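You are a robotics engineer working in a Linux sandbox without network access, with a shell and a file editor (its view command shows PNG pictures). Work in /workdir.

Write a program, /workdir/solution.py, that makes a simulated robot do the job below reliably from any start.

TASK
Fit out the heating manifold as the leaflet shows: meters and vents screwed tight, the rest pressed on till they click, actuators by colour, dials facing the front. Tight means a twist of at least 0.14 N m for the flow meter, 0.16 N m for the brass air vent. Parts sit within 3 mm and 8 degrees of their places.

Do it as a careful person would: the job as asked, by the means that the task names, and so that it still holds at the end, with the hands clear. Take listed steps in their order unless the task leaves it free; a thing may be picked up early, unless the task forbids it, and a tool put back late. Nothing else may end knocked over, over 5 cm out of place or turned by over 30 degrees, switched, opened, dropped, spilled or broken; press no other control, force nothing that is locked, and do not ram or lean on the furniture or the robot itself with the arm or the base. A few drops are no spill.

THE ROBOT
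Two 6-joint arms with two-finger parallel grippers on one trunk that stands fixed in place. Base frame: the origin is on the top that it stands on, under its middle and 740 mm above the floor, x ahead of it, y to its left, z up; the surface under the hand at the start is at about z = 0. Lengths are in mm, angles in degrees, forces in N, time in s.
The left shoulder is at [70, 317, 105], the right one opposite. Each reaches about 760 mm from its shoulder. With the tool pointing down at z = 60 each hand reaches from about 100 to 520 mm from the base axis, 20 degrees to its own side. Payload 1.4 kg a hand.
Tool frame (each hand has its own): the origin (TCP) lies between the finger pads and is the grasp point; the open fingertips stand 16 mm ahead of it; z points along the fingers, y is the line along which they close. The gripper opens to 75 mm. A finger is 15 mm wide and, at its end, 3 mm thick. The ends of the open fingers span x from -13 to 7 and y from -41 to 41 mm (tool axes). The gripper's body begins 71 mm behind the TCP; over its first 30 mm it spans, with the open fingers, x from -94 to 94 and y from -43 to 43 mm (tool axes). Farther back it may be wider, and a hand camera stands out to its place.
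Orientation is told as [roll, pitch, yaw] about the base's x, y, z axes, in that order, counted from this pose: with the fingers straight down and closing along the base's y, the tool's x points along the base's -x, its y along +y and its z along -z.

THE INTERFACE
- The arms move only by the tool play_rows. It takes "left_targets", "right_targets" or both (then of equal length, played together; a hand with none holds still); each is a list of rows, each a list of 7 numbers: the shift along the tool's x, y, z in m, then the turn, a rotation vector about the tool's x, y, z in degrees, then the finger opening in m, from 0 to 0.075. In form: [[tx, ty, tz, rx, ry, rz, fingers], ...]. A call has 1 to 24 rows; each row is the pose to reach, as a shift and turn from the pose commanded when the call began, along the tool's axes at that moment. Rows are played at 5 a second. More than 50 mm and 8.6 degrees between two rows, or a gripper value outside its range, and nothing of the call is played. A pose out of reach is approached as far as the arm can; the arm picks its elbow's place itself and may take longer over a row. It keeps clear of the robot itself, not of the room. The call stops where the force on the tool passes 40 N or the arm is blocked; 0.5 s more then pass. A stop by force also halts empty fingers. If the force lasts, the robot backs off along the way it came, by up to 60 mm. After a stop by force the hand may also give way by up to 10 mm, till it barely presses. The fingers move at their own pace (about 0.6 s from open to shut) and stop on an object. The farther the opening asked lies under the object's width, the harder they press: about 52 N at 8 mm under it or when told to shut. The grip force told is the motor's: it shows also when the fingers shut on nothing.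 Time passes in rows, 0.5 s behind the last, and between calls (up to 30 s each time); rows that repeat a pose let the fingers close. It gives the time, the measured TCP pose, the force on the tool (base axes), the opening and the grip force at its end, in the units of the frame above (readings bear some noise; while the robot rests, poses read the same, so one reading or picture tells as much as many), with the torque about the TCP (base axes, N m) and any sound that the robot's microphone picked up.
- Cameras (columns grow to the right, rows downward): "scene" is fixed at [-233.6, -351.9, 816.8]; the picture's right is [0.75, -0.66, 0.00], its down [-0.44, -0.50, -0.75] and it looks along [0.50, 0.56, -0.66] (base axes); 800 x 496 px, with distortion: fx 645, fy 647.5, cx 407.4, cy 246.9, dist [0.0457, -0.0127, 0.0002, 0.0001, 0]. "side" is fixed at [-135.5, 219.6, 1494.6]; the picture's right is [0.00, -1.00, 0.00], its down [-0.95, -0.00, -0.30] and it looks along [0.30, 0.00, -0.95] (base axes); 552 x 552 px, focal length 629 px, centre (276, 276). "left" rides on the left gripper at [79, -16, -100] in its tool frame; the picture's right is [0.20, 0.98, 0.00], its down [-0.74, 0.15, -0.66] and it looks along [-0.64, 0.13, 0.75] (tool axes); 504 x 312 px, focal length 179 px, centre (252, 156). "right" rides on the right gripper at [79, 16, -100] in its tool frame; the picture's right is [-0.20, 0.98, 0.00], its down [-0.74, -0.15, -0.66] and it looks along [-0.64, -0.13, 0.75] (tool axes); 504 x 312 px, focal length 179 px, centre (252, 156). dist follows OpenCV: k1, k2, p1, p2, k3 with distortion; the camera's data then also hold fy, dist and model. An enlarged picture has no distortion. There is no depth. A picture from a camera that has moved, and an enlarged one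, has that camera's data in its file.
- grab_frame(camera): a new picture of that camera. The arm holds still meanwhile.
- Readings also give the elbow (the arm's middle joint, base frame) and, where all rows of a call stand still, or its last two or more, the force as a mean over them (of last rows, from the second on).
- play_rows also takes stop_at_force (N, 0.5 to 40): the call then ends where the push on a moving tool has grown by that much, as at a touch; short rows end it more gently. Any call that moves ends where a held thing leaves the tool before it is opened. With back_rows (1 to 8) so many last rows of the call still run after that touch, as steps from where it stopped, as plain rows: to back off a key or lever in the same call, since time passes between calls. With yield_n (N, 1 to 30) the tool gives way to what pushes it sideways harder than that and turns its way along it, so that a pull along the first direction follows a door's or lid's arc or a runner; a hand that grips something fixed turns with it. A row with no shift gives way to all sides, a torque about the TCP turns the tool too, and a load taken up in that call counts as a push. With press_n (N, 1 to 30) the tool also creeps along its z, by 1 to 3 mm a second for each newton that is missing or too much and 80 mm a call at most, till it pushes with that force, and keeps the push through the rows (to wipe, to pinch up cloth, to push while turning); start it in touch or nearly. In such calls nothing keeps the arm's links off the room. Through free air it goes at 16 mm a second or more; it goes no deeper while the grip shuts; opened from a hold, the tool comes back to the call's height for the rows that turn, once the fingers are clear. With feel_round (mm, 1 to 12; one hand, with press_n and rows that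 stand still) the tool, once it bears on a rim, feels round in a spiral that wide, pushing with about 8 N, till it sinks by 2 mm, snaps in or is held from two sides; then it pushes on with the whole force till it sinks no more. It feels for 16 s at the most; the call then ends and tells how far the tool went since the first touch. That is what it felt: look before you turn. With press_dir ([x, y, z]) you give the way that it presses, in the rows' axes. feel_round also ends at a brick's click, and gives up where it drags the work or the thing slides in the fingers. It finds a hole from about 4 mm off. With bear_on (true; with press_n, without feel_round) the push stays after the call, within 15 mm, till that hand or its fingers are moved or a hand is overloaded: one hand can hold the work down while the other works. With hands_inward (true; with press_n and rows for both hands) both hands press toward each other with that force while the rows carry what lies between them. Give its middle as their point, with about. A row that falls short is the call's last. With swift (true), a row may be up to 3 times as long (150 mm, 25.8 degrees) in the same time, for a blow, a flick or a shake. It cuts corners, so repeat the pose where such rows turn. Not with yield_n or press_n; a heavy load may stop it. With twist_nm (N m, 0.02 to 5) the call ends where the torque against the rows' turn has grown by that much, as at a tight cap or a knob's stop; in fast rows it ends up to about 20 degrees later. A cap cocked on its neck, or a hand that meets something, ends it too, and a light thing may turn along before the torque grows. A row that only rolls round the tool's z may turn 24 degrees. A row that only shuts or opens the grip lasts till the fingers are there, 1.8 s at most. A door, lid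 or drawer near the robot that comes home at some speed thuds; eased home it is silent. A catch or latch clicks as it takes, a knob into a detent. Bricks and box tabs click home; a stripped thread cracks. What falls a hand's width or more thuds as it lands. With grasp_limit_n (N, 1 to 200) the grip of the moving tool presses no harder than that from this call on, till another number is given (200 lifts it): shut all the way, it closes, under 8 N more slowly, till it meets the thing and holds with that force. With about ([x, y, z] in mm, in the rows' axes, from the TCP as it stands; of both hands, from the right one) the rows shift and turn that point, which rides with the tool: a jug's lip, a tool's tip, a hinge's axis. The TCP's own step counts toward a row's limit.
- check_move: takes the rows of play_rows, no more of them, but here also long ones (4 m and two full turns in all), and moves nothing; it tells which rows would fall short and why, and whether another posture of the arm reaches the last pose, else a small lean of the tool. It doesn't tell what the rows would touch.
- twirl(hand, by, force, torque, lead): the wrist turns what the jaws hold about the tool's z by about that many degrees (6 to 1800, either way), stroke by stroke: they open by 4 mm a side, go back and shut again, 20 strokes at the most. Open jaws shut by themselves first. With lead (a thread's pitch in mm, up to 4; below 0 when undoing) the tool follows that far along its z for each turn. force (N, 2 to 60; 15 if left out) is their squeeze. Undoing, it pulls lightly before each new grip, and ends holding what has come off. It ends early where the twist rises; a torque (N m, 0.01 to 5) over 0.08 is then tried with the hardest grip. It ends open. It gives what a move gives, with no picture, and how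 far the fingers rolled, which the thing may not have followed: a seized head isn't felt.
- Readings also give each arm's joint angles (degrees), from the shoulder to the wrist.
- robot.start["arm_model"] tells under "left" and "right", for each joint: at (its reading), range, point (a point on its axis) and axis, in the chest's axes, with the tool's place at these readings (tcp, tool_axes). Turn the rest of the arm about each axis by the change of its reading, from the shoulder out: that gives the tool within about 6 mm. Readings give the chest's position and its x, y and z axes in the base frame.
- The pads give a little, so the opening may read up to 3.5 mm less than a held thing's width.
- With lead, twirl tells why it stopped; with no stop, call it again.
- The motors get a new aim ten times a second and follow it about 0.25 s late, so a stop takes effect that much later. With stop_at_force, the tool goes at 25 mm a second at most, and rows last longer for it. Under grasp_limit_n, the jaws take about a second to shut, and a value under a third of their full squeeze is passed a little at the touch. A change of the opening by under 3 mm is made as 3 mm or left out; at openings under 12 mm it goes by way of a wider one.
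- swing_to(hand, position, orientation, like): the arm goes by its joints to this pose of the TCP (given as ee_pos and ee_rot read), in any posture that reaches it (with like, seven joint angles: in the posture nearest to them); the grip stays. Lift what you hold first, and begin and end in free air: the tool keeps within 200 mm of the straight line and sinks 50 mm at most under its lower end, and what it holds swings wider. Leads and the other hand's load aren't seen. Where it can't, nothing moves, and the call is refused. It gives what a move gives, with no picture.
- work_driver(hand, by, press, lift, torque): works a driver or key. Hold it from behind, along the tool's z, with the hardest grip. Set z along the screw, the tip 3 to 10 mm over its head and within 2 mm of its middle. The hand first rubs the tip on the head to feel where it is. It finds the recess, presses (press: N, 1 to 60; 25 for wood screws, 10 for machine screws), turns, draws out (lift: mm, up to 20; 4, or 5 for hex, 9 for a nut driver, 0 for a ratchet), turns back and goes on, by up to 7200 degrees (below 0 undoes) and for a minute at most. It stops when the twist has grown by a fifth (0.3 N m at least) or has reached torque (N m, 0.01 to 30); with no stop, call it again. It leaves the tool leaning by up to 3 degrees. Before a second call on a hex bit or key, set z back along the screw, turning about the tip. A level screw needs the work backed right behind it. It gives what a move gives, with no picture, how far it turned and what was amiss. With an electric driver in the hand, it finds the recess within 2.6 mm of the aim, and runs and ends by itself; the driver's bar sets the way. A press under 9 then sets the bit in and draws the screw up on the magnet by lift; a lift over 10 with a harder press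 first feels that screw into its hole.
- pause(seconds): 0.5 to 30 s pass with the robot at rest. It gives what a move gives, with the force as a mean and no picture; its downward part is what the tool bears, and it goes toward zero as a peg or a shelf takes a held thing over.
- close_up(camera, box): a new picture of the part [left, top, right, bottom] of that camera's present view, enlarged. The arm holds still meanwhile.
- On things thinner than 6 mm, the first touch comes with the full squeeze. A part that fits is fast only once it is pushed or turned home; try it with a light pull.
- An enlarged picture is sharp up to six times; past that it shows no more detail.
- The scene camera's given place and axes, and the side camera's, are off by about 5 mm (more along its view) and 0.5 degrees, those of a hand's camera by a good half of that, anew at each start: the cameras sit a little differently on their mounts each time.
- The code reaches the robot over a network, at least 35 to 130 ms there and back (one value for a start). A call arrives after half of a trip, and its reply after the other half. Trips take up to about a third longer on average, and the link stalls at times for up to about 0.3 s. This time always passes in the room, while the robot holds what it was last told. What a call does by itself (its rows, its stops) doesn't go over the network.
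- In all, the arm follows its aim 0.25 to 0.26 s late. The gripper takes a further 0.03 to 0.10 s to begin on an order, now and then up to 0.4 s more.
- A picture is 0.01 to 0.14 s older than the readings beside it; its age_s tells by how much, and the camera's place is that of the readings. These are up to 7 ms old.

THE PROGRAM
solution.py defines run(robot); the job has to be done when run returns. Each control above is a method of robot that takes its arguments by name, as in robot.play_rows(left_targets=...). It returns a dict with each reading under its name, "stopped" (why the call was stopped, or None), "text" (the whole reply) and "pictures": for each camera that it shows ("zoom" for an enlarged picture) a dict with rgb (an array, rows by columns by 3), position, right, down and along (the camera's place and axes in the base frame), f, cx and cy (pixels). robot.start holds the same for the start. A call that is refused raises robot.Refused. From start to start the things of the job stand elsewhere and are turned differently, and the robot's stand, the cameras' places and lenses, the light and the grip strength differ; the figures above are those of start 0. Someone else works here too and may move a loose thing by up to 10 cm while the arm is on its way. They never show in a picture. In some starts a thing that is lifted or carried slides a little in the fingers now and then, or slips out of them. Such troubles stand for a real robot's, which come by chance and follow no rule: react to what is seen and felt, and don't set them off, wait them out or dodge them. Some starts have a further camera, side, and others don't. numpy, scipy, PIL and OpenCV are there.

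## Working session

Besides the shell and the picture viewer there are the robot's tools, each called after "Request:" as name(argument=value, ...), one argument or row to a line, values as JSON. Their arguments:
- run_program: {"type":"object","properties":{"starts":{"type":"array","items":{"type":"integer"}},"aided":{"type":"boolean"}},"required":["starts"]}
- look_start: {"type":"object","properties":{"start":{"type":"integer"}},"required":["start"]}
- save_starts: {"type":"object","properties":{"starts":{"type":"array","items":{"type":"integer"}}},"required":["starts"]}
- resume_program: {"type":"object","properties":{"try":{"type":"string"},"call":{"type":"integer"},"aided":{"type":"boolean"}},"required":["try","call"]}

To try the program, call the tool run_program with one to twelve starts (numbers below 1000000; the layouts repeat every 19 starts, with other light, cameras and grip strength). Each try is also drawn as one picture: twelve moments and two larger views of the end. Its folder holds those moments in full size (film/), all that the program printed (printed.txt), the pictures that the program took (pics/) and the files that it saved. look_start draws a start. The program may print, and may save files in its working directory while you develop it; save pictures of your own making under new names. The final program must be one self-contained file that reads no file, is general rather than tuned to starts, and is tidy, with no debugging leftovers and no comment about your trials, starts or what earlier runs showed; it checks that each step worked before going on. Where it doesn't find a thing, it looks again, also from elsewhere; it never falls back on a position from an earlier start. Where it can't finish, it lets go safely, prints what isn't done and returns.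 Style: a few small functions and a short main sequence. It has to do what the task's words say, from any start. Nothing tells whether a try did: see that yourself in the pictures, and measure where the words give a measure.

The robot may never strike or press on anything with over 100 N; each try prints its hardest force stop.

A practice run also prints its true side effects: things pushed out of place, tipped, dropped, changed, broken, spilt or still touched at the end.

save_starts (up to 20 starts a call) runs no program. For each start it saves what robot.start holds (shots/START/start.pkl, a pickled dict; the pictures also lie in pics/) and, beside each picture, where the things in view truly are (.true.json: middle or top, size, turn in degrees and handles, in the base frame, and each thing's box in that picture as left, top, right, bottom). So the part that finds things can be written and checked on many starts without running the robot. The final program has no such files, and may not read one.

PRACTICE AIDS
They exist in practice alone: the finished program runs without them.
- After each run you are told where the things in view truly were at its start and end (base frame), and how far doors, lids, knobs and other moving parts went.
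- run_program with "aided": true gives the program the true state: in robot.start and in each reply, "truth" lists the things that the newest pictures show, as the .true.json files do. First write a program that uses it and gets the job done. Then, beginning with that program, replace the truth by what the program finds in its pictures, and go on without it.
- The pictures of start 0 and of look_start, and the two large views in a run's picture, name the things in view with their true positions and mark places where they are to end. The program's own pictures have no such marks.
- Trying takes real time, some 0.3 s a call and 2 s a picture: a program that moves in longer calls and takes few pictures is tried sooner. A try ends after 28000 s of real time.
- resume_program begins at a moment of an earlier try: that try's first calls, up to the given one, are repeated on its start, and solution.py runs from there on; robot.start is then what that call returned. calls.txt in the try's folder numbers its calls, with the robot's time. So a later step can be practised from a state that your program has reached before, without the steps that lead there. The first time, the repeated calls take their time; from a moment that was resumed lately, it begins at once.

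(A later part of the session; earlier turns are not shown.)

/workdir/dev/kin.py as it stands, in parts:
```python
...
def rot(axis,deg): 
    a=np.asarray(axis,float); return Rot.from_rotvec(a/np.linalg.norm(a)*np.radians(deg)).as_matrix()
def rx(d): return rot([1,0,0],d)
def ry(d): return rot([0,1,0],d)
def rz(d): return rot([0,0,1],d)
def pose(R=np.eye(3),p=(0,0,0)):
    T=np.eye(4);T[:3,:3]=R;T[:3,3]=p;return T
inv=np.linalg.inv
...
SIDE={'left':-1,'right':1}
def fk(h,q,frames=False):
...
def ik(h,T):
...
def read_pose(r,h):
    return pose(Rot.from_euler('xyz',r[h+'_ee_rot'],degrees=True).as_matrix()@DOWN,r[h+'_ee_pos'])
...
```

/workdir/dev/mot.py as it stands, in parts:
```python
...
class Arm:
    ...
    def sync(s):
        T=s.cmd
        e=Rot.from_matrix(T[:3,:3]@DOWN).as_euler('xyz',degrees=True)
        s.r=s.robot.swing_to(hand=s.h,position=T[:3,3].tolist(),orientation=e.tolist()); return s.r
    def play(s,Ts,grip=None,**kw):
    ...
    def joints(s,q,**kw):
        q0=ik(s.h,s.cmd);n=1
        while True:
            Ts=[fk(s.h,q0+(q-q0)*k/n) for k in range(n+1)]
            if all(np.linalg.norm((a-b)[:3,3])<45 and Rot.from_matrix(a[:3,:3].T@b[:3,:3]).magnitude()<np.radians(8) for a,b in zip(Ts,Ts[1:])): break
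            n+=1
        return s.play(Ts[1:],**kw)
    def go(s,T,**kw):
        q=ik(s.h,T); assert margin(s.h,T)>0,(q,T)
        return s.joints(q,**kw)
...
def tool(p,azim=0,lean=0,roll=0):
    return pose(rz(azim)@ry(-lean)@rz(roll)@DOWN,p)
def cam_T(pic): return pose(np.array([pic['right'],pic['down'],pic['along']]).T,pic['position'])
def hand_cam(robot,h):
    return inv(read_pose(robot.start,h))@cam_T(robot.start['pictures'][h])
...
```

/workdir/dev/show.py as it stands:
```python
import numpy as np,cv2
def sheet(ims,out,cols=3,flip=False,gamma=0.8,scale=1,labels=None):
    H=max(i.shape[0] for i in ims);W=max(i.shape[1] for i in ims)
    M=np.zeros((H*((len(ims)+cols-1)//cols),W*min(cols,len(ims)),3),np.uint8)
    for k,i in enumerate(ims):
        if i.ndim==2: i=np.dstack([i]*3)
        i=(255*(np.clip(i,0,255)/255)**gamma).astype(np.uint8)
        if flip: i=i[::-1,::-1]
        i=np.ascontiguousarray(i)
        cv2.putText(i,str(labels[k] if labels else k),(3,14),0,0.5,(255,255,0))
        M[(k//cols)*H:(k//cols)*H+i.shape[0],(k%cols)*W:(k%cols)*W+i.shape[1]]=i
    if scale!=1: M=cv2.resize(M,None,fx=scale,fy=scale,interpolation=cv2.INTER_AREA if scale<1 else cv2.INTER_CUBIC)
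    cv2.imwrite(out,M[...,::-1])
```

View /workdir/tmp/a.png

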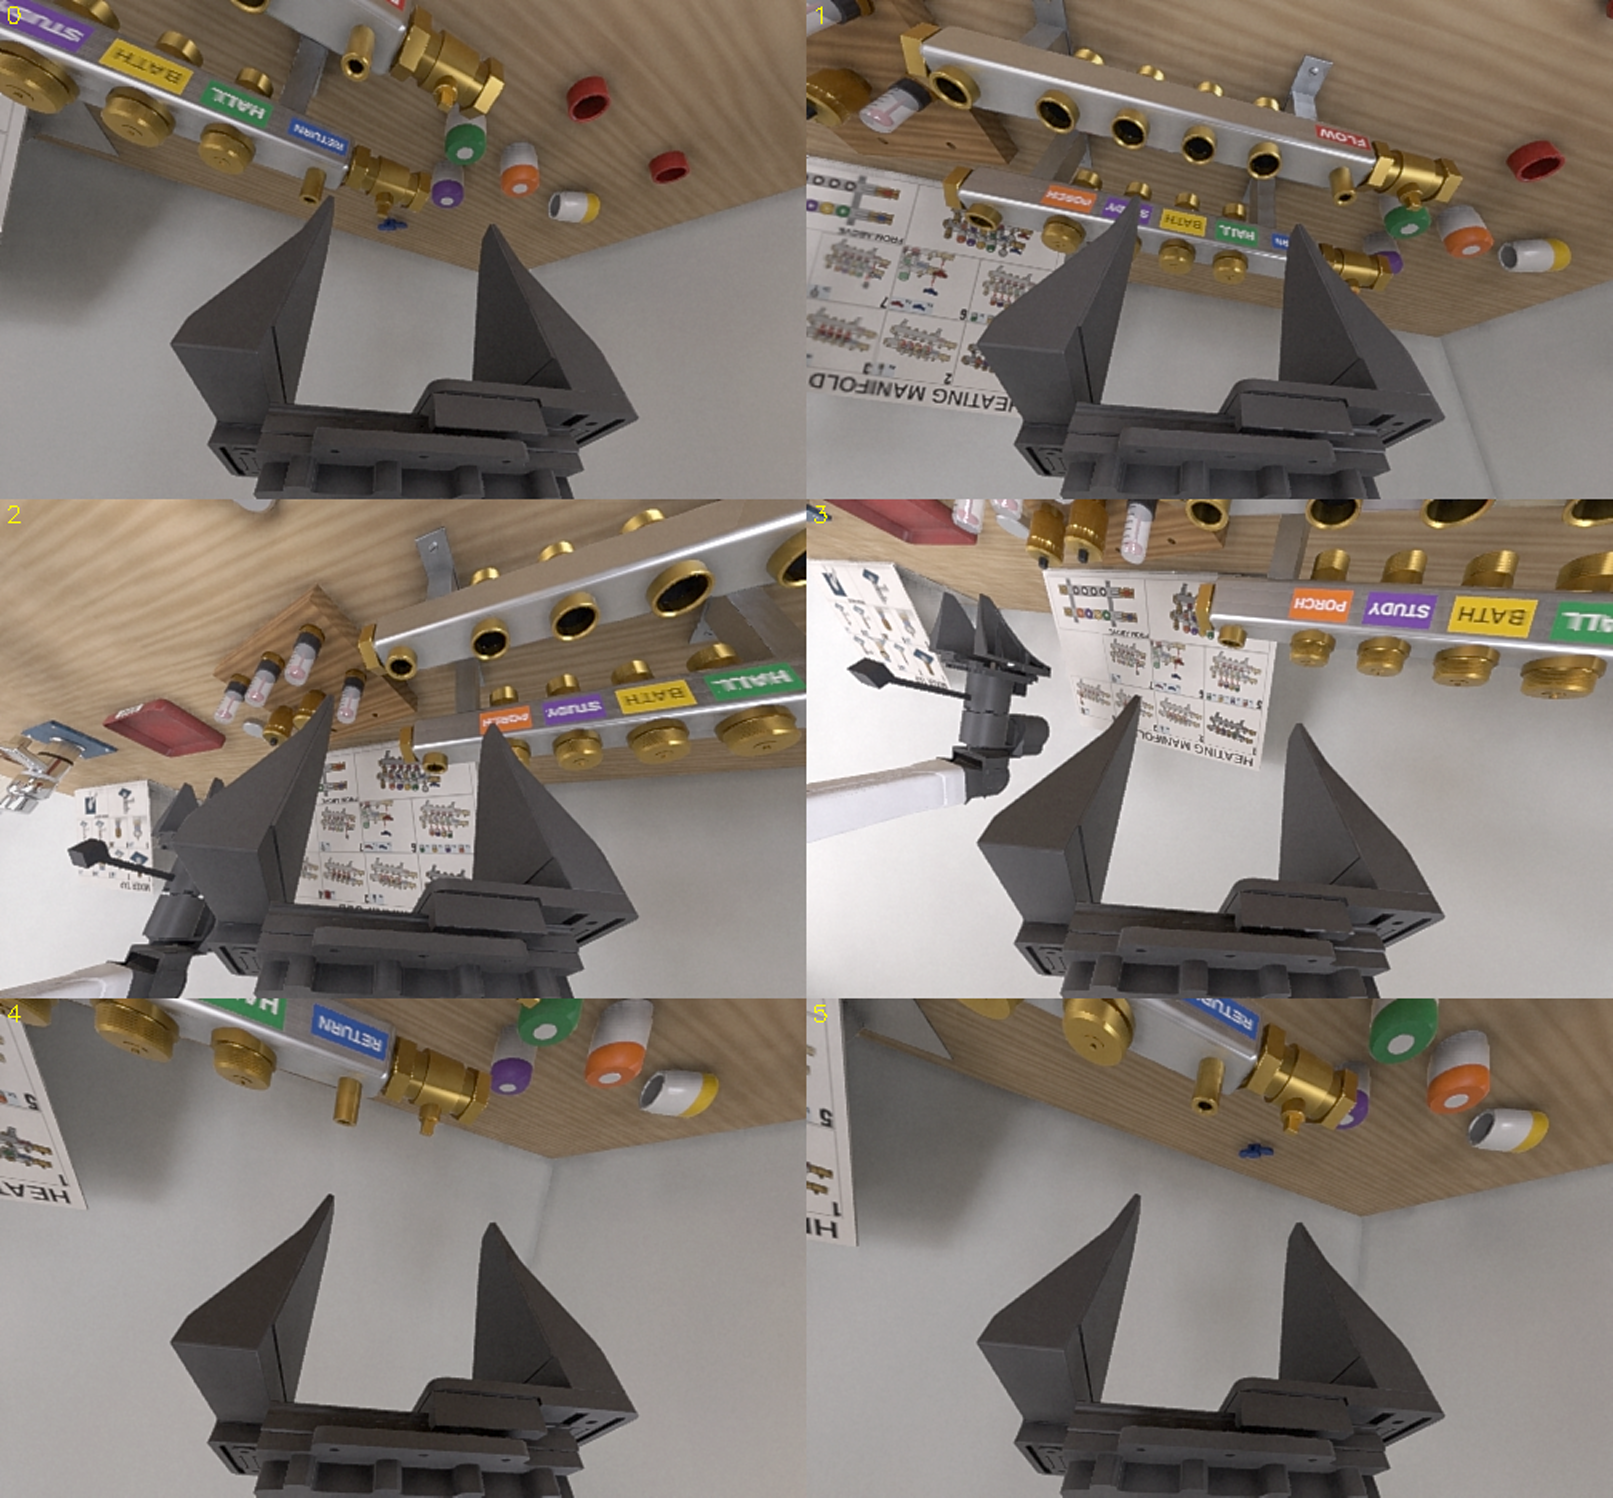

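View /workdir/tmp/b.png

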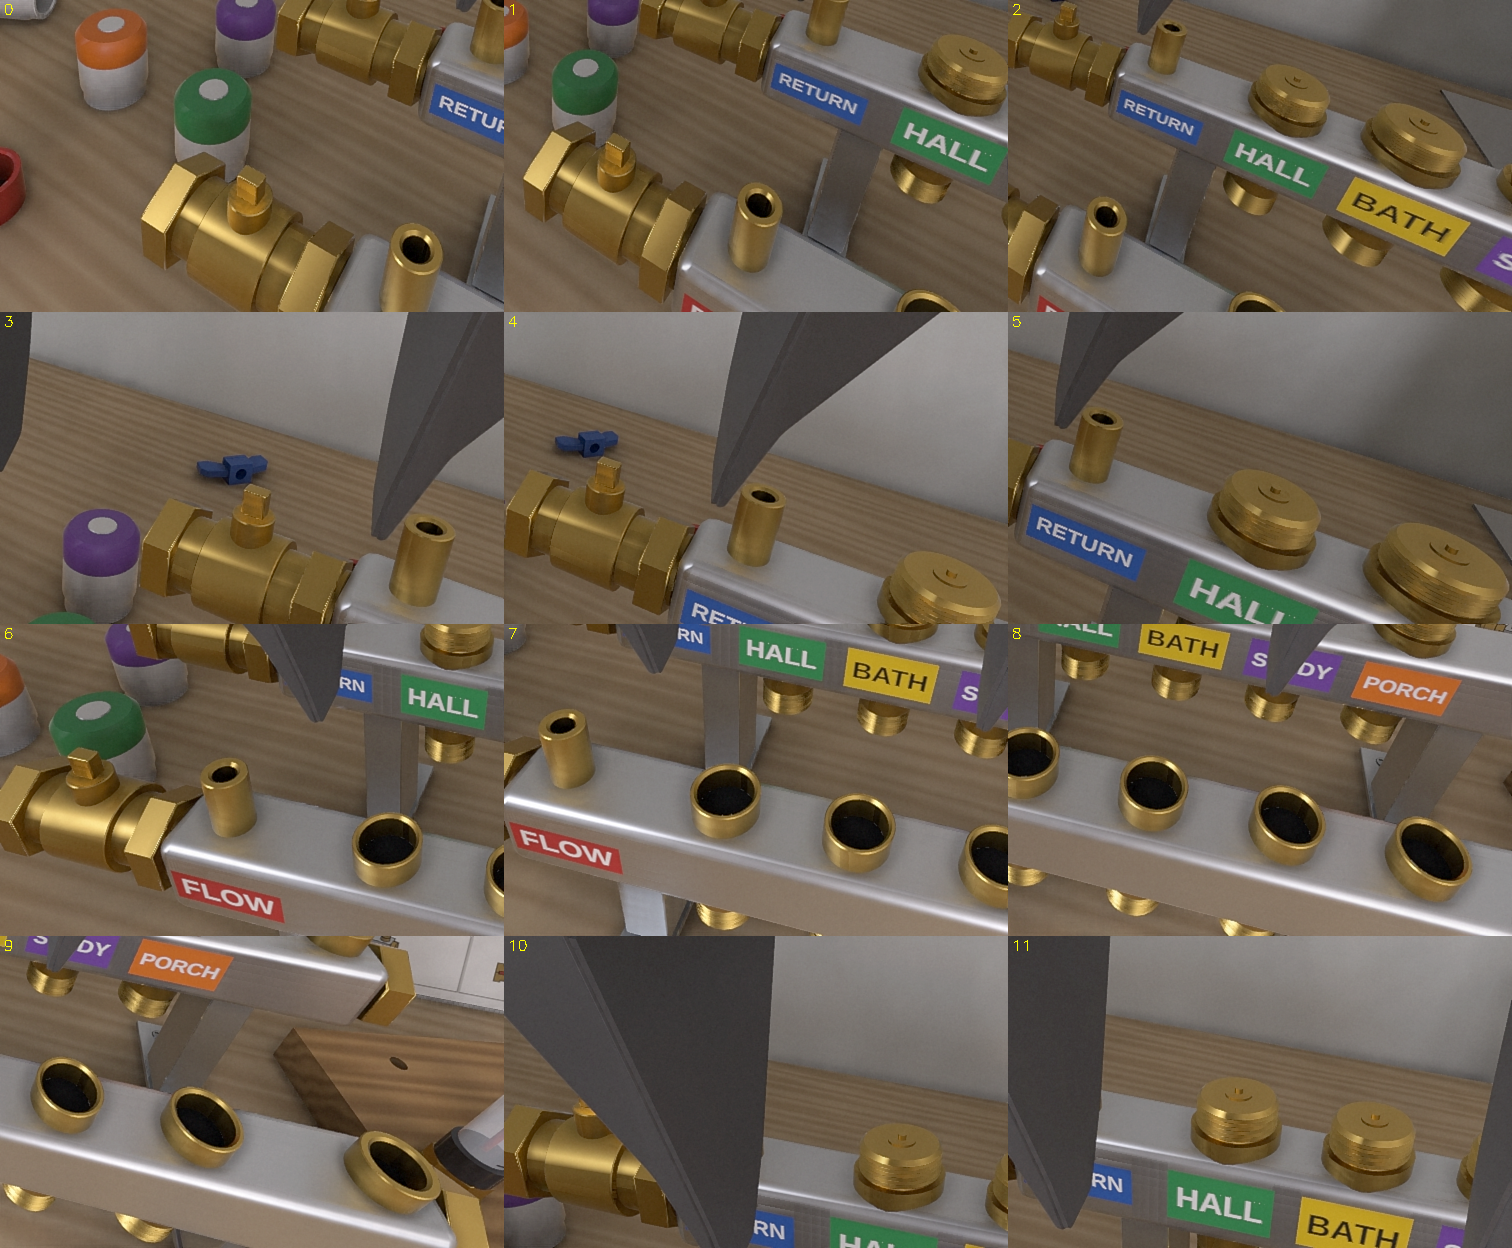

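```bash
cd /workdir && cat > tmp/ba0.py <<'EOF'
import sys,pickle; sys.path.insert(0,'dev')
from mot import *
from scipy.optimize import least_squares
np.set_printoptions(precision=2,suppress=True,linewidth=200)
out=[o for o in pickle.load(open('runs/006_start0/out.pkl','rb')) if o['name']=='man']
ann=[dict(df=(353,67),hf=(447,100),dr=(311,198),hr=(384,211),a1=(223,156),a2=(130,123),l1=(236,104),l2=(146,68),lr=(317,139),l3=(45,27)),
dict(m1=(1264,162),m2=(1198,148),m3=(1129,133),m4=(1055,114),vf=(951,91),df=(1345,197),hf=(1413,202),a1=(1229,272),a2=(1177,261),a4=(1060,241),vr=(984,219),l1=(1237,234),l2=(1183,223),l4=(1071,200),lf=(1342,138)),
dict(m3=(573,619),m2=(680,591),m4=(489,644),vf=(402,666),a1=(758,735),a2=(660,746),a3=(578,755),vr=(435,765),l1=(752,686),l2=(655,698),l3=(574,710),l4=(505,720)),
dict(m4=(1333,508),vf=(1209,517),l4=(1321,606),l3=(1399,610),l2=(1492,617),a4=(1311,662),a3=(1382,668),a2=(1463,679),a1=(1557,690),vr=(1231,644)),
dict(lr=(351,1035),dr=(346,1123),hr=(427,1133),a1=(239,1080),a2=(133,1050)),
dict(dr=(1205,1105),hr=(1293,1126),a1=(1096,1036))]
names='dx dz zv yv zd yd zh yh za lx lz lry'.split()
x0=[90,36,105,-140,124,135,115,194,152,-16,78,127]
def pts(p):
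    p=dict(zip(names,p));P={}
    for i,y in enumerate((75,25,-25,-75)):
        P[f'm{i+1}']=[0,y,106];P[f'a{i+1}']=[p['dx'],y,p['za']];P[f'l{i+1}']=[p['dx']+p['lx'],y,p['lz']+p['dz']]
    for s,k in (('f',0),('r',1)):
        o=np.array([p['dx'],0,p['dz']])*k
        P['v'+s]=o+[0,p['yv'],p['zv']];P['d'+s]=o+[0,p['yd'],p['zd']];P['h'+s]=o+[0,p['yh'],p['zh']];P['l'+s]=o+[p['lx'],p['lry'],p['lz']]
    return P
M=pose(p=(277,237,0))
def cams(x): return [inv(M)@cam_T(o['pics'][0])@pose(Rot.from_rotvec(d[3:],degrees=True).as_matrix(),d[:3]) for o,d in zip(out,x[12:].reshape(-1,6))]
def res(x):
    P=pts(x[:12]);r=[]
    for k,(C,a) in enumerate(zip(cams(x),ann)):
        for n,uv in a.items():
            X=(inv(C)@[*P[n],1])[:3]
            r+=list(X[:2]/X[2]*178.8+[252,156]-(np.array(uv)-[806*(k%2),499*(k//2)])/1.6)
    return np.r_[r,x[12:]*0.03]
s=least_squares(res,np.r_[x0,np.zeros(36)],loss='soft_l1')
print(dict(zip(names,s.x[:12].round(1))));print(s.x[12:].reshape(-1,6));print(np.std(s.fun))
pickle.dump(cams(s.x),open('tmp/cams0.pkl','wb'))
EOF
python3 tmp/ba0.py
```

```text
{'dx': np.float64(90.1), 'dz': np.float64(40.4), 'zv': np.float64(107.3), 'yv': np.float64(-140.8), 'zd': np.float64(122.4), 'yd': np.float64(139.0), 'zh': np.float64(112.0), 'yh': np.float64(197.9), 'za': np.float64(152.9), 'lx': np.float64(-16.7), 'lz': np.float64(79.7), 'lry': np.float64(132.0)}
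[[ 21.44  -3.5   -8.02  -7.52  -3.59  -3.48]
 [ -3.1   -7.55 -18.59  -6.21  -1.41  -2.99]
 [-18.54  -8.47 -19.01  -6.03  -1.49  -2.15]
 [-20.25  12.08 -16.31  -4.44  -1.64  -3.01]
 [  7.35  11.71  -6.39  -6.42  -4.38  -1.17]
 [ 23.44  -0.97 -19.25  -9.61  -5.78  -6.38]]
0.8020303879943113
```

```bash
cd /workdir && cat > dev/shape.py <<'EOF'
from kin import *
import cv2
from scipy.spatial import ConvexHull
def unit(v): return v/np.maximum(np.linalg.norm(v,axis=-1,keepdims=True),1e-9)
def apply(T,P): return np.asarray(P,float)@T[:3,:3].T+T[:3,3]
class Solid:
    def __init__(s,pts,paint):
        s.pts=pts=np.asarray(pts,float);s.paint=paint
        hull=ConvexHull(pts)
        s.planes=hull.equations[np.unique(hull.equations.round(4),axis=0,return_index=True)[1]]
        s.mid=(pts.min(0)+pts.max(0))/2;s.reach=np.linalg.norm(pts-s.mid,axis=1).max()
        f,k=np.nonzero(hull.neighbors>np.arange(len(hull.neighbors))[:,None])
        n1,n2=hull.equations[f],hull.equations[hull.neighbors[f,k]]
        keep=(n1[:,:3]*n2[:,:3]).sum(1)<0.99999
        s.ia,s.ib=hull.simplices[f,(k+1)%3][keep],hull.simplices[f,(k+2)%3][keep]
        s.n1,s.n2=n1[keep],n2[keep]
def lathe_pts(profile,at=(0,0,0),axis=np.eye(3),sides=32,phase=0):
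    a=np.radians(phase)+np.arange(sides)*2*np.pi/sides
    return np.vstack([np.c_[r*np.cos(a),r*np.sin(a),np.full(sides,z)] for r,z in profile])@axis.T+at
def box_pts(x,y,z): return np.array([(a,b,c) for a in x for b in y for c in z],float)
def cast(solids,eye,P):
    """index of the first solid on each ray from eye through P (-1: none), and its distance"""
    D=unit(P-eye);first=np.full(len(P),-1);depth=np.full(len(P),np.inf)
    for i,s in enumerate(solids):
        m=s.mid-eye;along=D@m
        k=np.nonzero((m@m-along**2<s.reach**2)&(along>-s.reach))[0]
        if not len(k): continue
        rate=D[k]@s.planes[:,:3].T
        t=-(s.planes[:,:3]@eye+s.planes[:,3])/np.where(np.abs(rate)<1e-12,1e-12,rate)
        t0=np.where(rate<0,t,0).max(1);t1=np.where(rate>=0,t,np.inf).min(1)
        hit=(t0<t1)&(t0<depth[k])
        first[k[hit]]=i;depth[k[hit]]=t0[hit]
    return first,depth
def outline(solids,eye,step,others=(),skip=('steel',)):
    rows=[]
    for i,s in enumerate(solids):
        if s.paint in skip: continue
        e=np.r_[eye,1];k=np.nonzero((s.n1@e>0)!=(s.n2@e>0))[0]
        if not len(k): continue
        a,b=s.pts[s.ia[k]],s.pts[s.ib[k]]
        L=np.linalg.norm(np.cross(b-a,unit(a-eye)),axis=1);c=np.cumsum(L)
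        u=np.arange(step/2,c[-1],step);j=np.searchsorted(c,u);w=(c[j]-u)/L[j]
        P=a[j]*w[:,None]+b[j]*(1-w[:,None])
        N=unit(np.cross((b-a)[j],P-eye));N*=np.sign(((P-s.mid)*N).sum(1))[:,None]
        rows.append(np.c_[P,N,np.full(len(P),i),s.ia[k][j],s.ib[k][j],w])
    rows=np.vstack(rows);P,N,own=rows[:,:3],rows[:,3:6],rows[:,6].astype(int)
    every=list(solids)+list(others);paints=np.array([s.paint for s in every]+['none'])
    inner=cast(every,eye,P-0.15*N)[0];outer=cast(every,eye,P+0.7*N)[0]
    keep=(inner==own)&(paints[outer]!=paints[own])
    return P[keep],N[keep],paints[own][keep],paints[outer][keep],rows[keep,6:]
class View:
    def __init__(s,pic,T):
        s.rgb=pic['rgb'];s.T=T;s.f=pic['f'];s.c=np.array([pic['cx'],pic['cy']])
        s.img=cv2.GaussianBlur(s.rgb.astype(np.float32),(0,0),0.8)
    def px(s,X): return X[...,:2]/np.maximum(X[...,2:],1e-3)*s.f+s.c
    def inside(s,uv,m=2): return (uv>m).all(-1)&(uv<np.array(s.rgb.shape[1::-1])-1-m).all(-1)
    def sample(s,uv,img=None):
        uv=(uv-0.5).astype(np.float32)
        return cv2.remap(s.img if img is None else img,uv[...,0],uv[...,1],cv2.INTER_LINEAR,borderMode=cv2.BORDER_REPLICATE)
def edges(view,uv,n,reach):
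    t=np.arange(-reach-2,reach+2.1,0.5);side=n[:,::-1]*[1,-1]
    prof=sum(view.sample(uv[:,None]+n[:,None]*t[:,None]+side[:,None]*k) for k in(-1.5,0,1.5))/3
    a,b=prof[:,:-4],prof[:,4:];t=t[2:-2]
    d=(a-b)/((a+b).mean(-1,keepdims=True)+20)
    m=d.mean(-1);g=np.sqrt(((d-m[...,None])**2).sum(-1)+0.15*m**2)
    k=(g*np.exp(-0.5*(t/reach)**2))[:,1:-1].argmax(1)+1;i=np.arange(len(k))
    g0,g1,g2=g[i,k-1],g[i,k],g[i,k+1]
    off=t[k]+0.5*np.clip(0.5*(g0-g2)/np.minimum(g0-2*g1+g2,-1e-6),-1,1)
    return off,g1
EOF
cat > dev/fitmodel.py <<'EOF'
"""dev only: bundle adjustment of shape parameters and camera poses on edges"""
from shape import *
from show import sheet
from scipy.optimize import least_squares
def nudge(d): return pose(Rot.from_rotvec(d[3:],degrees=True).as_matrix(),d[:3])
def fit(build,par,free,groups,reaches,others=None,step=1.5,prior=0.05,camprior=0.02,skip=('steel',),camfree=None):
    """groups: list of dict(T=camera in object frame, pics=[...], block=[solids in camera frame])"""
    for reach in reaches:
        solids=[Solid(p,c) for p,c in build(par)]
        dP=[]
        for n in free:
            dP.append([(q-s.pts)/0.01 for (q,_),s in zip(build({**par,n:par[n]+0.01}),solids)])
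        J=[];r=[];W=[];nf=len(free)
        for gi,g in enumerate(groups):
            C=inv(g['T']);oth=[Solid(apply(g['T'],p),'finger') for p in g.get('block',[])]
            P,N,pin,pout,ref=outline(solids,g['T'][:3,3],step,oth,skip)
            ok=pout!='finger';P,N,ref=P[ok],N[ok],ref[ok]
            X=apply(C,P);Nc=N@C[:3,:3].T;g['dbg']=[]
            for pic in g['pics']:
                v=View(pic,None);uv=v.px(X);n=unit(v.px(X+0.1*Nc)-uv)
                rp=max(1.5,reach*v.f/np.median(X[:,2]))
                k=np.nonzero(v.inside(uv,3)&(X[:,2]>10))[0]
                if len(k)<5: g['dbg'].append((uv[k],uv[k]));continue
                off,st=edges(v,uv[k],n[k],rp);g['dbg'].append((uv[k],uv[k]+n[k]*off[:,None]))
                gain=((v.px(X[k]+0.1*Nc[k])-uv[k])*n[k]).sum(1)/0.1
                Jk=np.zeros((len(k),nf+6*len(groups)))
                for a in range(nf):
                    dp=np.array([dP[a][int(o)][int(i)]*w+dP[a][int(o)][int(j)]*(1-w) for o,i,j,w in ref[k]])
                    Jk[:,a]=(dp*N[k]).sum(1)
                Jk[:,nf+6*gi:nf+6*gi+3]=-Nc[k];Jk[:,nf+6*gi+3:nf+6*gi+6]=-np.cross(X[k],Nc[k])*np.pi/180
                J.append(Jk*gain[:,None]);r.append(off);W.append(np.c_[np.clip(st/0.08,0,1),np.full(len(k),max(0.7,rp/4))])
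        J=np.vstack(J);r=np.concatenate(r);W=np.vstack(W);x=np.zeros(J.shape[1])
        for it in range(8):
            w=W[:,0]/(1+((r-J@x)/W[:,1])**2)**(1 if it else 0.3)
            A=J.T@(J*w[:,None])+np.diag(np.r_[np.full(nf,prior),np.full(6*len(groups),camprior)])*(1+reach*10)
            x=np.linalg.solve(A,J.T@(w*r))
        for a,n in enumerate(free): par[n]+=x[a]
        for gi,g in enumerate(groups): g['T']=g['T']@nudge(x[nf+6*gi:nf+6*gi+6])
        print(reach,len(r),'med',np.median(np.abs(r)).round(2),end='; ')
    print();print({k:round(float(v),2) for k,v in par.items()})
    return par
def draw(groups,found=False):
    ims=[]
    for g in groups:
        for pic,(a,b) in zip(g['pics'],g['dbg']):
            im=pic['rgb'].copy()
            for u in a: cv2.circle(im,tuple(((u-0.5)*16).astype(int)),12,(0,255,255),-1,cv2.LINE_AA,4)
            if found:
                for u in b: cv2.circle(im,tuple(((u-0.5)*16).astype(int)),10,(255,0,255),-1,cv2.LINE_AA,4)
            ims.append(im)
    return ims
def finger_pts(w):
    out=[]
    for s in (-1,1):
        out.append(np.array([(x,s*(w/2+t),z) for x,z,th in ((7,16,3),(-8,16,3),(8,-48,27),(-50,-30,20),(-50,-48,27)) for t in (0,th)]))
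        out.append(box_pts((-96,8),(s*w/2,s*(w/2+27)),(-60,-36)))
    out.append(box_pts((-96,4),(-48,48),(-80,-50)))
    return out
EOF
cat > tmp/ba1.py <<'EOF'
import sys,pickle; sys.path.insert(0,'dev')
from mot import *
from fitmodel import *
np.set_printoptions(precision=2,suppress=True,linewidth=200)
out=[o for o in pickle.load(open('runs/006_start0/out.pkl','rb')) if o['name']=='man']
cams=pickle.load(open('tmp/cams0.pkl','rb'))
par=dict(dx=90,dz=40,w=17,zt=97,y0=-157,y1=157,mr=12,mz=106,mh=9.3,yv=-140,vr=11,vz=107,vh=8,yd=139,dr=7,dzz=122,dh=4,yh=198,hz=112,hs=3.5,hb=6,hbz=104,ar=15,az=113,ahex=17.5,ahz=102,lz=80,lw=20,lh=10,lry=132,lrw=21,lrh=8,nr=20,n0=158,n1=168,n2=220,n3=230,br=16,b0=182,b1=212,b2r=13.5,er=20,e0=-167,e1=-158,ur=9,uz=42,zc=80)
AY=np.array([[1,0,0],[0,0,1],[0,1,0.]])
def build(p):
    S=[];g=lambda n:p[n]
    for k in(0,1):
        o=np.array([p['dx'],0,p['dz']])*k;zt=p['zt'];w=p['w'];zc=p['zc']
        S.append((np.vstack([box_pts((-w,w),(p['y0'],p['y1']),(zt-2*w+3,zt-3)),box_pts((3-w,w-3),(p['y0'],p['y1']),(zt-2*w,zt))])+o,'steel'))
        def port(y,r,z,h):
            S.append((lathe_pts([(r,zt),(r,z-0.6),(r-0.6,z)],o+[0,y,0]),'brass'));S.append((lathe_pts([(h,z-0.1),(h,z+0.02)],o+[0,y,0]),'black'))
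        for y,c in zip((75,25,-25,-75),('green','yellow','purple','orange')):
            if k==0: port(y,p['mr'],p['mz'],p['mh'])
            else:
                S.append((lathe_pts([(p['ar'],p['ahz']),(p['ar'],p['az']-1),(p['ar']-1,p['az'])],o+[0,y,0]),'brass'))
                S.append((lathe_pts([(p['ahex'],zt),(p['ahex'],p['ahz'])],o+[0,y,0],sides=6),'brass'))
                S.append((box_pts((-w-0.05,-w),(y-p['lw'],y+p['lw']),(p['lz']-p['lh'],p['lz']+p['lh']))+o,c))
            S.append((lathe_pts([(p['ur'],p['uz']),(p['ur'],zt-2*w)],o+[0,y,0]),'brass'))
        port(p['yv'],p['vr'],p['vz'],p['vh']);port(p['yd'],p['dr'],p['dzz'],p['dh'])
        S.append((box_pts((-w-0.05,-w),(p['lry']-p['lrw'],p['lry']+p['lrw']),(p['lz']-p['lrh'],p['lz']+p['lrh']))+o,('red','blue')[k]))
        c=o+[0,0,zc]
        for r,a,b,n in ((p['nr'],p['n0'],p['n1'],6),(p['nr'],p['n2'],p['n3'],6),(p['er'],p['e0'],p['e1'],6),(p['br'],p['b0'],p['b1'],32),(p['b2r'],p['n1'],p['n2'],32)):
            S.append((lathe_pts([(r,a),(r,b)],c,AY,n,30),'brass'))
        S.append((lathe_pts([(p['hb'],zc),(p['hb'],p['hbz'])],o+[0,p['yh'],0]),'brass'))
        S.append((box_pts((-p['hs'],p['hs']),(p['yh']-p['hs'],p['yh']+p['hs']),(p['hbz'],p['hz']))+o,'brass'))
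    return S
groups=[]
for o,C in zip(out,cams):
    H=inv(cam_T(o['pics'][0]))@read_pose(o['r'],'left')
    groups.append(dict(T=C,pics=o['pics'][1:],block=[apply(H,p) for p in finger_pts(75)]))
if __name__=='__main__':
    fit(build,par,[],groups,[2,1.5],camprior=1)
    fit(build,par,[k for k in par if k not in('mz','y0','y1')],groups,[2.5,2.5,2,2,1.5,1.5,1,1,0.7,0.7,0.5,0.5],prior=2,camprior=0.2)
    ims=draw(groups);sheet([ims[i] for i in (0,1,3,5,6,8,9,12,14,16,23,24,25,30,33)],'tmp/a.png',3,True)
    pickle.dump((par,[g['T'] for g in groups]),open('tmp/ba1.pkl','wb'))
EOF
time python3 tmp/ba1.py
```

```text
2 13006 med 2.66; 1.5 12912 med 1.72; 
{'dx': 90.0, 'dz': 40.0, 'w': 17.0, 'zt': 97.0, 'y0': -157.0, 'y1': 157.0, 'mr': 12.0, 'mz': 106.0, 'mh': 9.3, 'yv': -140.0, 'vr': 11.0, 'vz': 107.0, 'vh': 8.0, 'yd': 139.0, 'dr': 7.0, 'dzz': 122.0, 'dh': 4.0, 'yh': 198.0, 'hz': 112.0, 'hs': 3.5, 'hb': 6.0, 'hbz': 104.0, 'ar': 15.0, 'az': 113.0, 'ahex': 17.5, 'ahz': 102.0, 'lz': 80.0, 'lw': 20.0, 'lh': 10.0, 'lry': 132.0, 'lrw': 21.0, 'lrh': 8.0, 'nr': 20.0, 'n0': 158.0, 'n1': 168.0, 'n2': 220.0, 'n3': 230.0, 'br': 16.0, 'b0': 182.0, 'b1': 212.0, 'b2r': 13.5, 'er': 20.0, 'e0': -167.0, 'e1': -158.0, 'ur': 9.0, 'uz': 42.0, 'zc': 80.0}
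2.5 12865 med 2.2; 2.5 13088 med 0.96; 2 13171 med 0.74; 2 12862 med 0.63; 1.5 12829 med 0.59; 1.5 12743 med 0.53; 1 12866 med 0.51; 1 12809 med 0.47; 0.7 12854 med 0.46; 0.7 12768 med 0.45; 0.5 12799 med 0.45; 0.5 12821 med 0.46; 
{'dx': 90.39, 'dz': 39.64, 'w': 19.59, 'zt': 95.71, 'y0': -157.0, 'y1': 157.0, 'mr': 9.49, 'mz': 106.0, 'mh': 10.1, 'yv': -141.07, 'vr': 11.78, 'vz': 106.48, 'vh': 7.82, 'yd': 137.01, 'dr': 7.62, 'dzz': 121.48, 'dh': 3.78, 'yh': 197.4, 'hz': 113.73, 'hs': 3.56, 'hb': 8.04, 'hbz': 103.49, 'ar': 14.81, 'az': 113.68, 'ahex': 19.04, 'ahz': 101.38, 'lz': 77.95, 'lw': 20.06, 'lh': 11.07, 'lry': 130.92, 'lrw': 22.0, 'lrh': 7.67, 'nr': 20.43, 'n0': 162.03, 'n1': 172.78, 'n2': 221.93, 'n3': 233.18, 'br': 17.94, 'b0': 183.1, 'b1': 211.18, 'b2r': 14.52, 'er': 20.67, 'e0': -172.88, 'e1': -158.76, 'ur': 12.95, 'uz': 41.4, 'zc': 76.88}
real	0m21.625s
user	0m23.424s
sys	0m0.164s
```

View /workdir/tmp/a.png

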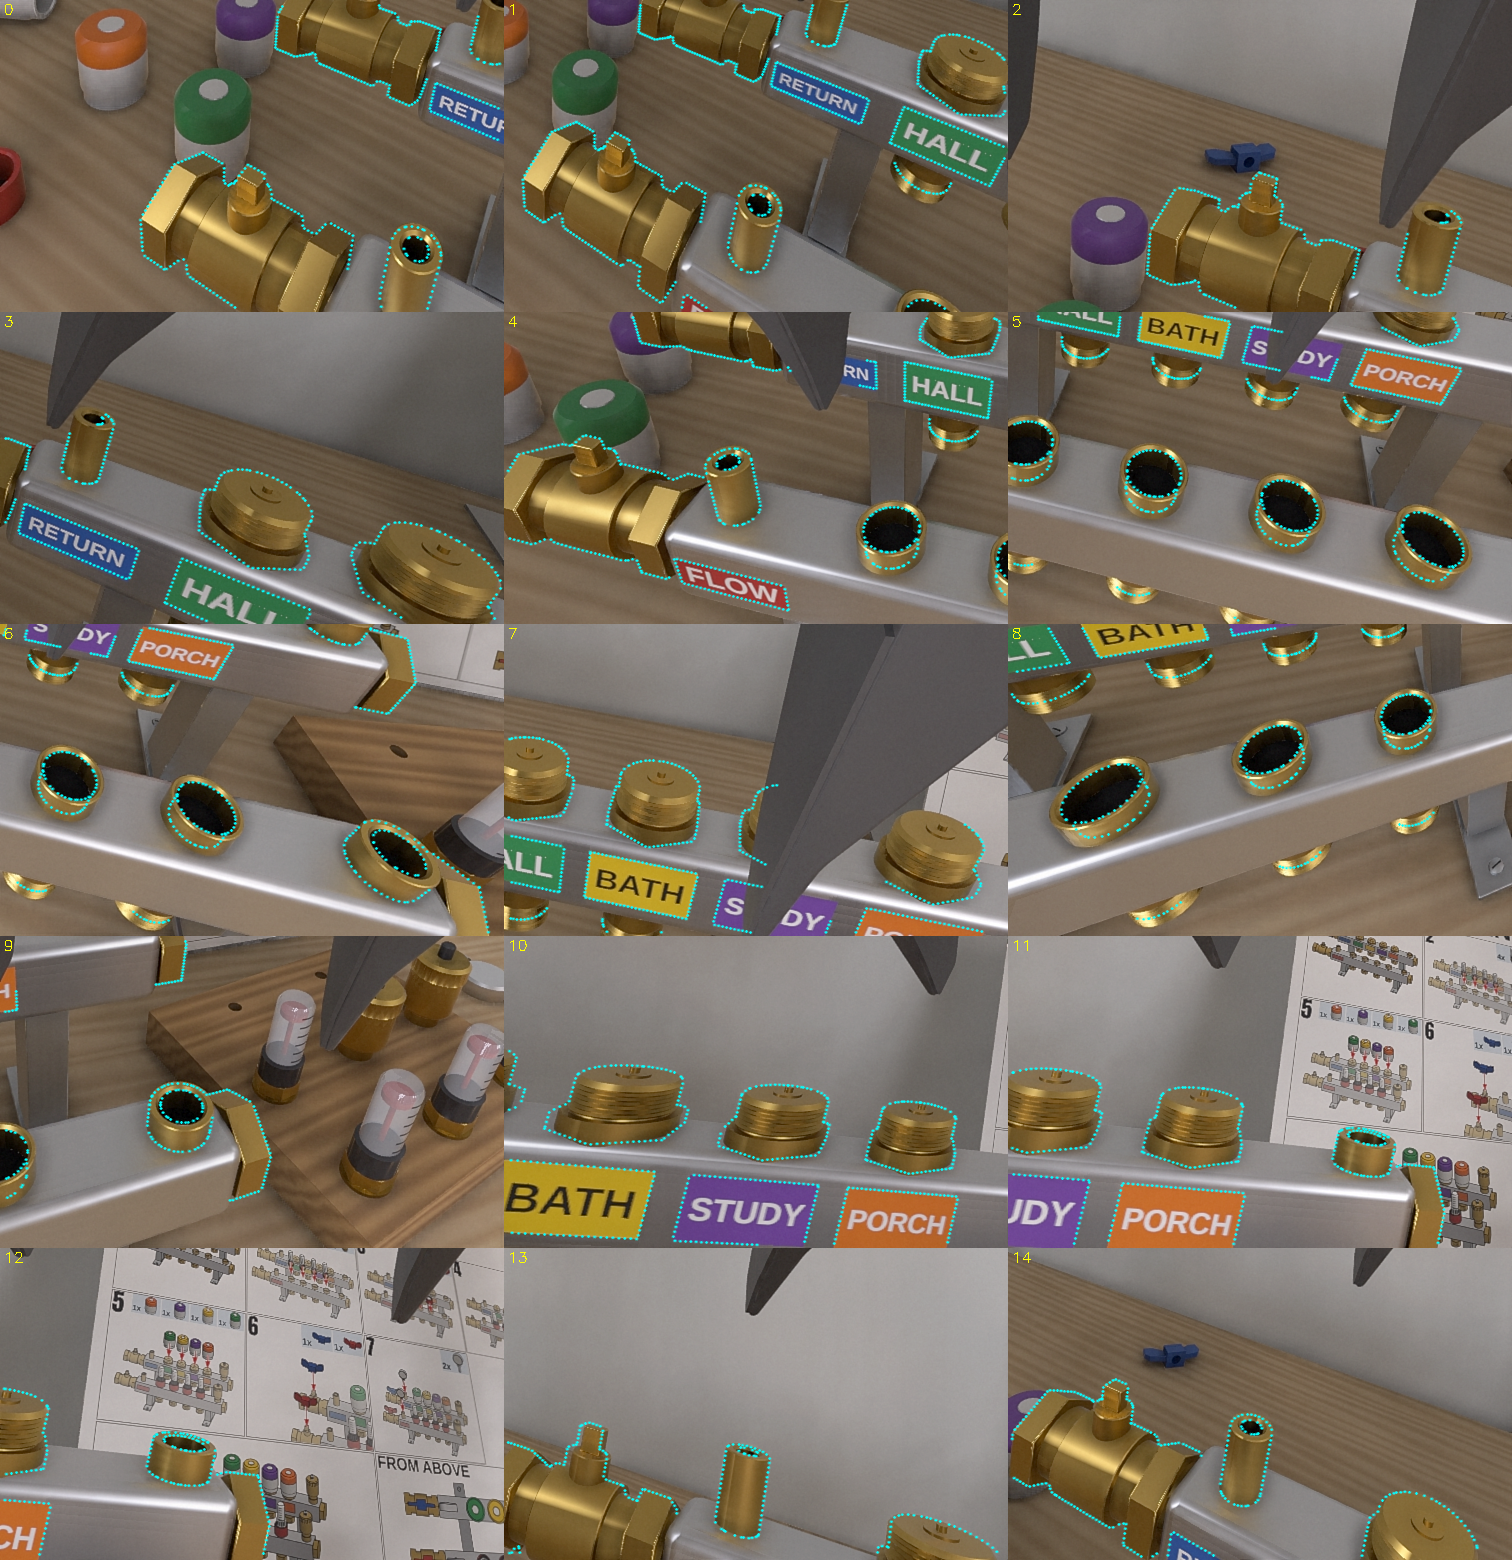

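```bash
cd /workdir && python3 - <<'EOF'
import re
s=open('dev/kin.py').read()
s=s.replace("""def rx(d): return rot([1,0,0],d)
def ry(d): return rot([0,1,0],d)
def rz(d): return rot([0,0,1],d)""","""from math import sin,cos,radians
def rx(d): c,s=cos(radians(d)),sin(radians(d)); return np.array([[1,0,0],[0,c,-s],[0,s,c]])
def ry(d): c,s=cos(radians(d)),sin(radians(d)); return np.array([[c,0,s],[0,1,0],[-s,0,c]])
def rz(d): c,s=cos(radians(d)),sin(radians(d)); return np.array([[c,-s,0],[s,c,0],[0,0,1]])""")
open('dev/kin.py','w').write(s)
EOF
cat > dev/gen_poses.py <<'EOF'
import sys,pickle; sys.path.insert(0,'/workdir/dev')
from mot import *
from fitmodel import *
HP=np.vstack(finger_pts(75)+[box_pts((63,95),(-32,32),(-116,-84)),box_pts((-75,-15),(-30,30),(-200,-75))])
def safe(h,q,M):
    F=fk(h,q,True);P=np.vstack([apply(F[-1],HP),apply(F[3],box_pts((-30,105),(-35,35),(-105,30))),apply(F[2],box_pts((-30,100,200),(-35,35),(-30,90)))])
    if np.hypot(P[:,0],P[:,1]).min()<110: return False
    if P[:,0].max()>520 or P[:,0].min()<-40: return False
    if (P[:,1]*-SIDE[h]).min()<-170: return False
    if np.hypot(P[:64,0]-60,P[:64,1]+300*SIDE[h]).min()<90: return False
    Q=apply(inv(M),P)
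    near=(Q[:,0]>-55)&(Q[:,1]>-210)&(Q[:,1]<270)
    return P[:,2].min()>120 and (not near.any() or Q[near,2].min()>195)
def gen(h,M,q0,n,Cm,seed=0):
    rng=np.random.default_rng(seed);out=[]
    pts=apply(M,[[0,75,100],[0,-75,100],[90,75,120],[90,-75,120],[0,197,100],[90,-140,140]])
    while len(out)<n:
        q=rng.uniform([-70,-45,30,-10,30,-110],[70,50,150,85,150,110])
        X=apply(inv(fk(h,q)@Cm),pts);uv=X[:,:2]/X[:,2:]*179
        ok=(X[:,2]>60)&(np.abs(uv[:,0])<230)&(uv[:,1]>-140)&((uv[:,1]<-20)|((np.abs(uv[:,0])>110)&(uv[:,1]<60)))
        c=(inv(M)@fk(h,q)@Cm)[:3,3]
        if ok.sum()<5 or c[0]>40 or np.linalg.norm(X,axis=1).mean()>520: continue
        if (fk(h,q)[2,2])>-0.2: continue
        if all(safe(h,q0+(q-q0)*t,M) for t in np.linspace(1,0,15)): out.append(q);q0=q
    return out
if __name__=='__main__':
    d=pickle.load(open('shots/0/start.pkl','rb'))
    M=pose(p=(277,237,0));res={}
    for h,n in(('left',45),('right',25)):
        Cm=inv(read_pose(d,h))@cam_T(d['pictures'][h])
        res[h]=gen(h,M,np.array([0,-20,70,70,90,0.]),n,Cm)
        print(np.array(res[h]).round())
    pickle.dump(res,open('tmp/poses.pkl','wb'))
EOF
time python3 dev/gen_poses.py | head -80
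cat > solution.py <<'EOF'
import sys,os,time
sys.path.insert(0,'/workdir/dev')
from mot import *
from shape import *
def tiles(robot,A,pts):
    C=read_pose(A.r,A.h)@hand_cam(robot,A.h)
    X=apply(inv(C),pts);X=X[X[:,2]>30];uv=X[:,:2]/X[:,2:]*178.8+[252,156]
    lo=np.clip(uv.min(0)-25,0,[504,312]);hi=np.clip(uv.max(0)+25,0,[504,312])
    out=[]
    w=max((hi[0]-lo[0])/2,(hi[1]-lo[1])*504/312/1.5,100);w=min(w,252);hh=w*312/504
    for u in np.linspace(lo[0],hi[0]-w,int(np.ceil((hi[0]-lo[0])/w-0.01))):
        for v in np.linspace(lo[1],hi[1]-hh,int(np.ceil((hi[1]-lo[1])/hh-0.2))):
            u=np.clip(u,0,504-w);v=np.clip(v,0,312-hh)
            out.append(robot.close_up(camera=A.h,box=[int(u),int(v),int(u+w),int(v+hh)])['pictures']['zoom'])
    return out
def run(robot):
    arms={h:Arm(robot,h) for h in SIDE}
    poses=pickle.load(open('/workdir/tmp/poses.pkl','rb'))
    home=np.array([0,-20,70,70,90,0.])
    for A in arms.values(): A.sync()
    arms['left'].go(tool([200,540,260],55,30))
    for A in arms.values(): A.joints(home)
    pts=apply(pose(p=(277,237,0)),box_pts((0,90),(-150,0,220),(80,140)))
    out=[]
    for h,A in arms.items():
        arms['left' if h=='right' else 'right'].joints(home+[-50,0,0,0,0,0])
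        A.joints(home)
        for q in poses[h]:
            q0=ik(h,A.cmd)
            A.joints(q);A.play([A.cmd]*2)
            pics=[robot.grab_frame(camera=h)['pictures'][h]]+tiles(robot,A,pts)
            out.append(dict(h=h,r={k:v for k,v in A.r.items() if k!='pictures'},pics=pics,cmd=A.cmd,q0=q0,q=q))
        A.joints(home)
    pickle.dump(out,open('out.pkl','wb'))
EOF
```

```text
Still running in the background as job /tmp/bash_jobs.1000/7885fe85426e (pid 1390).
```

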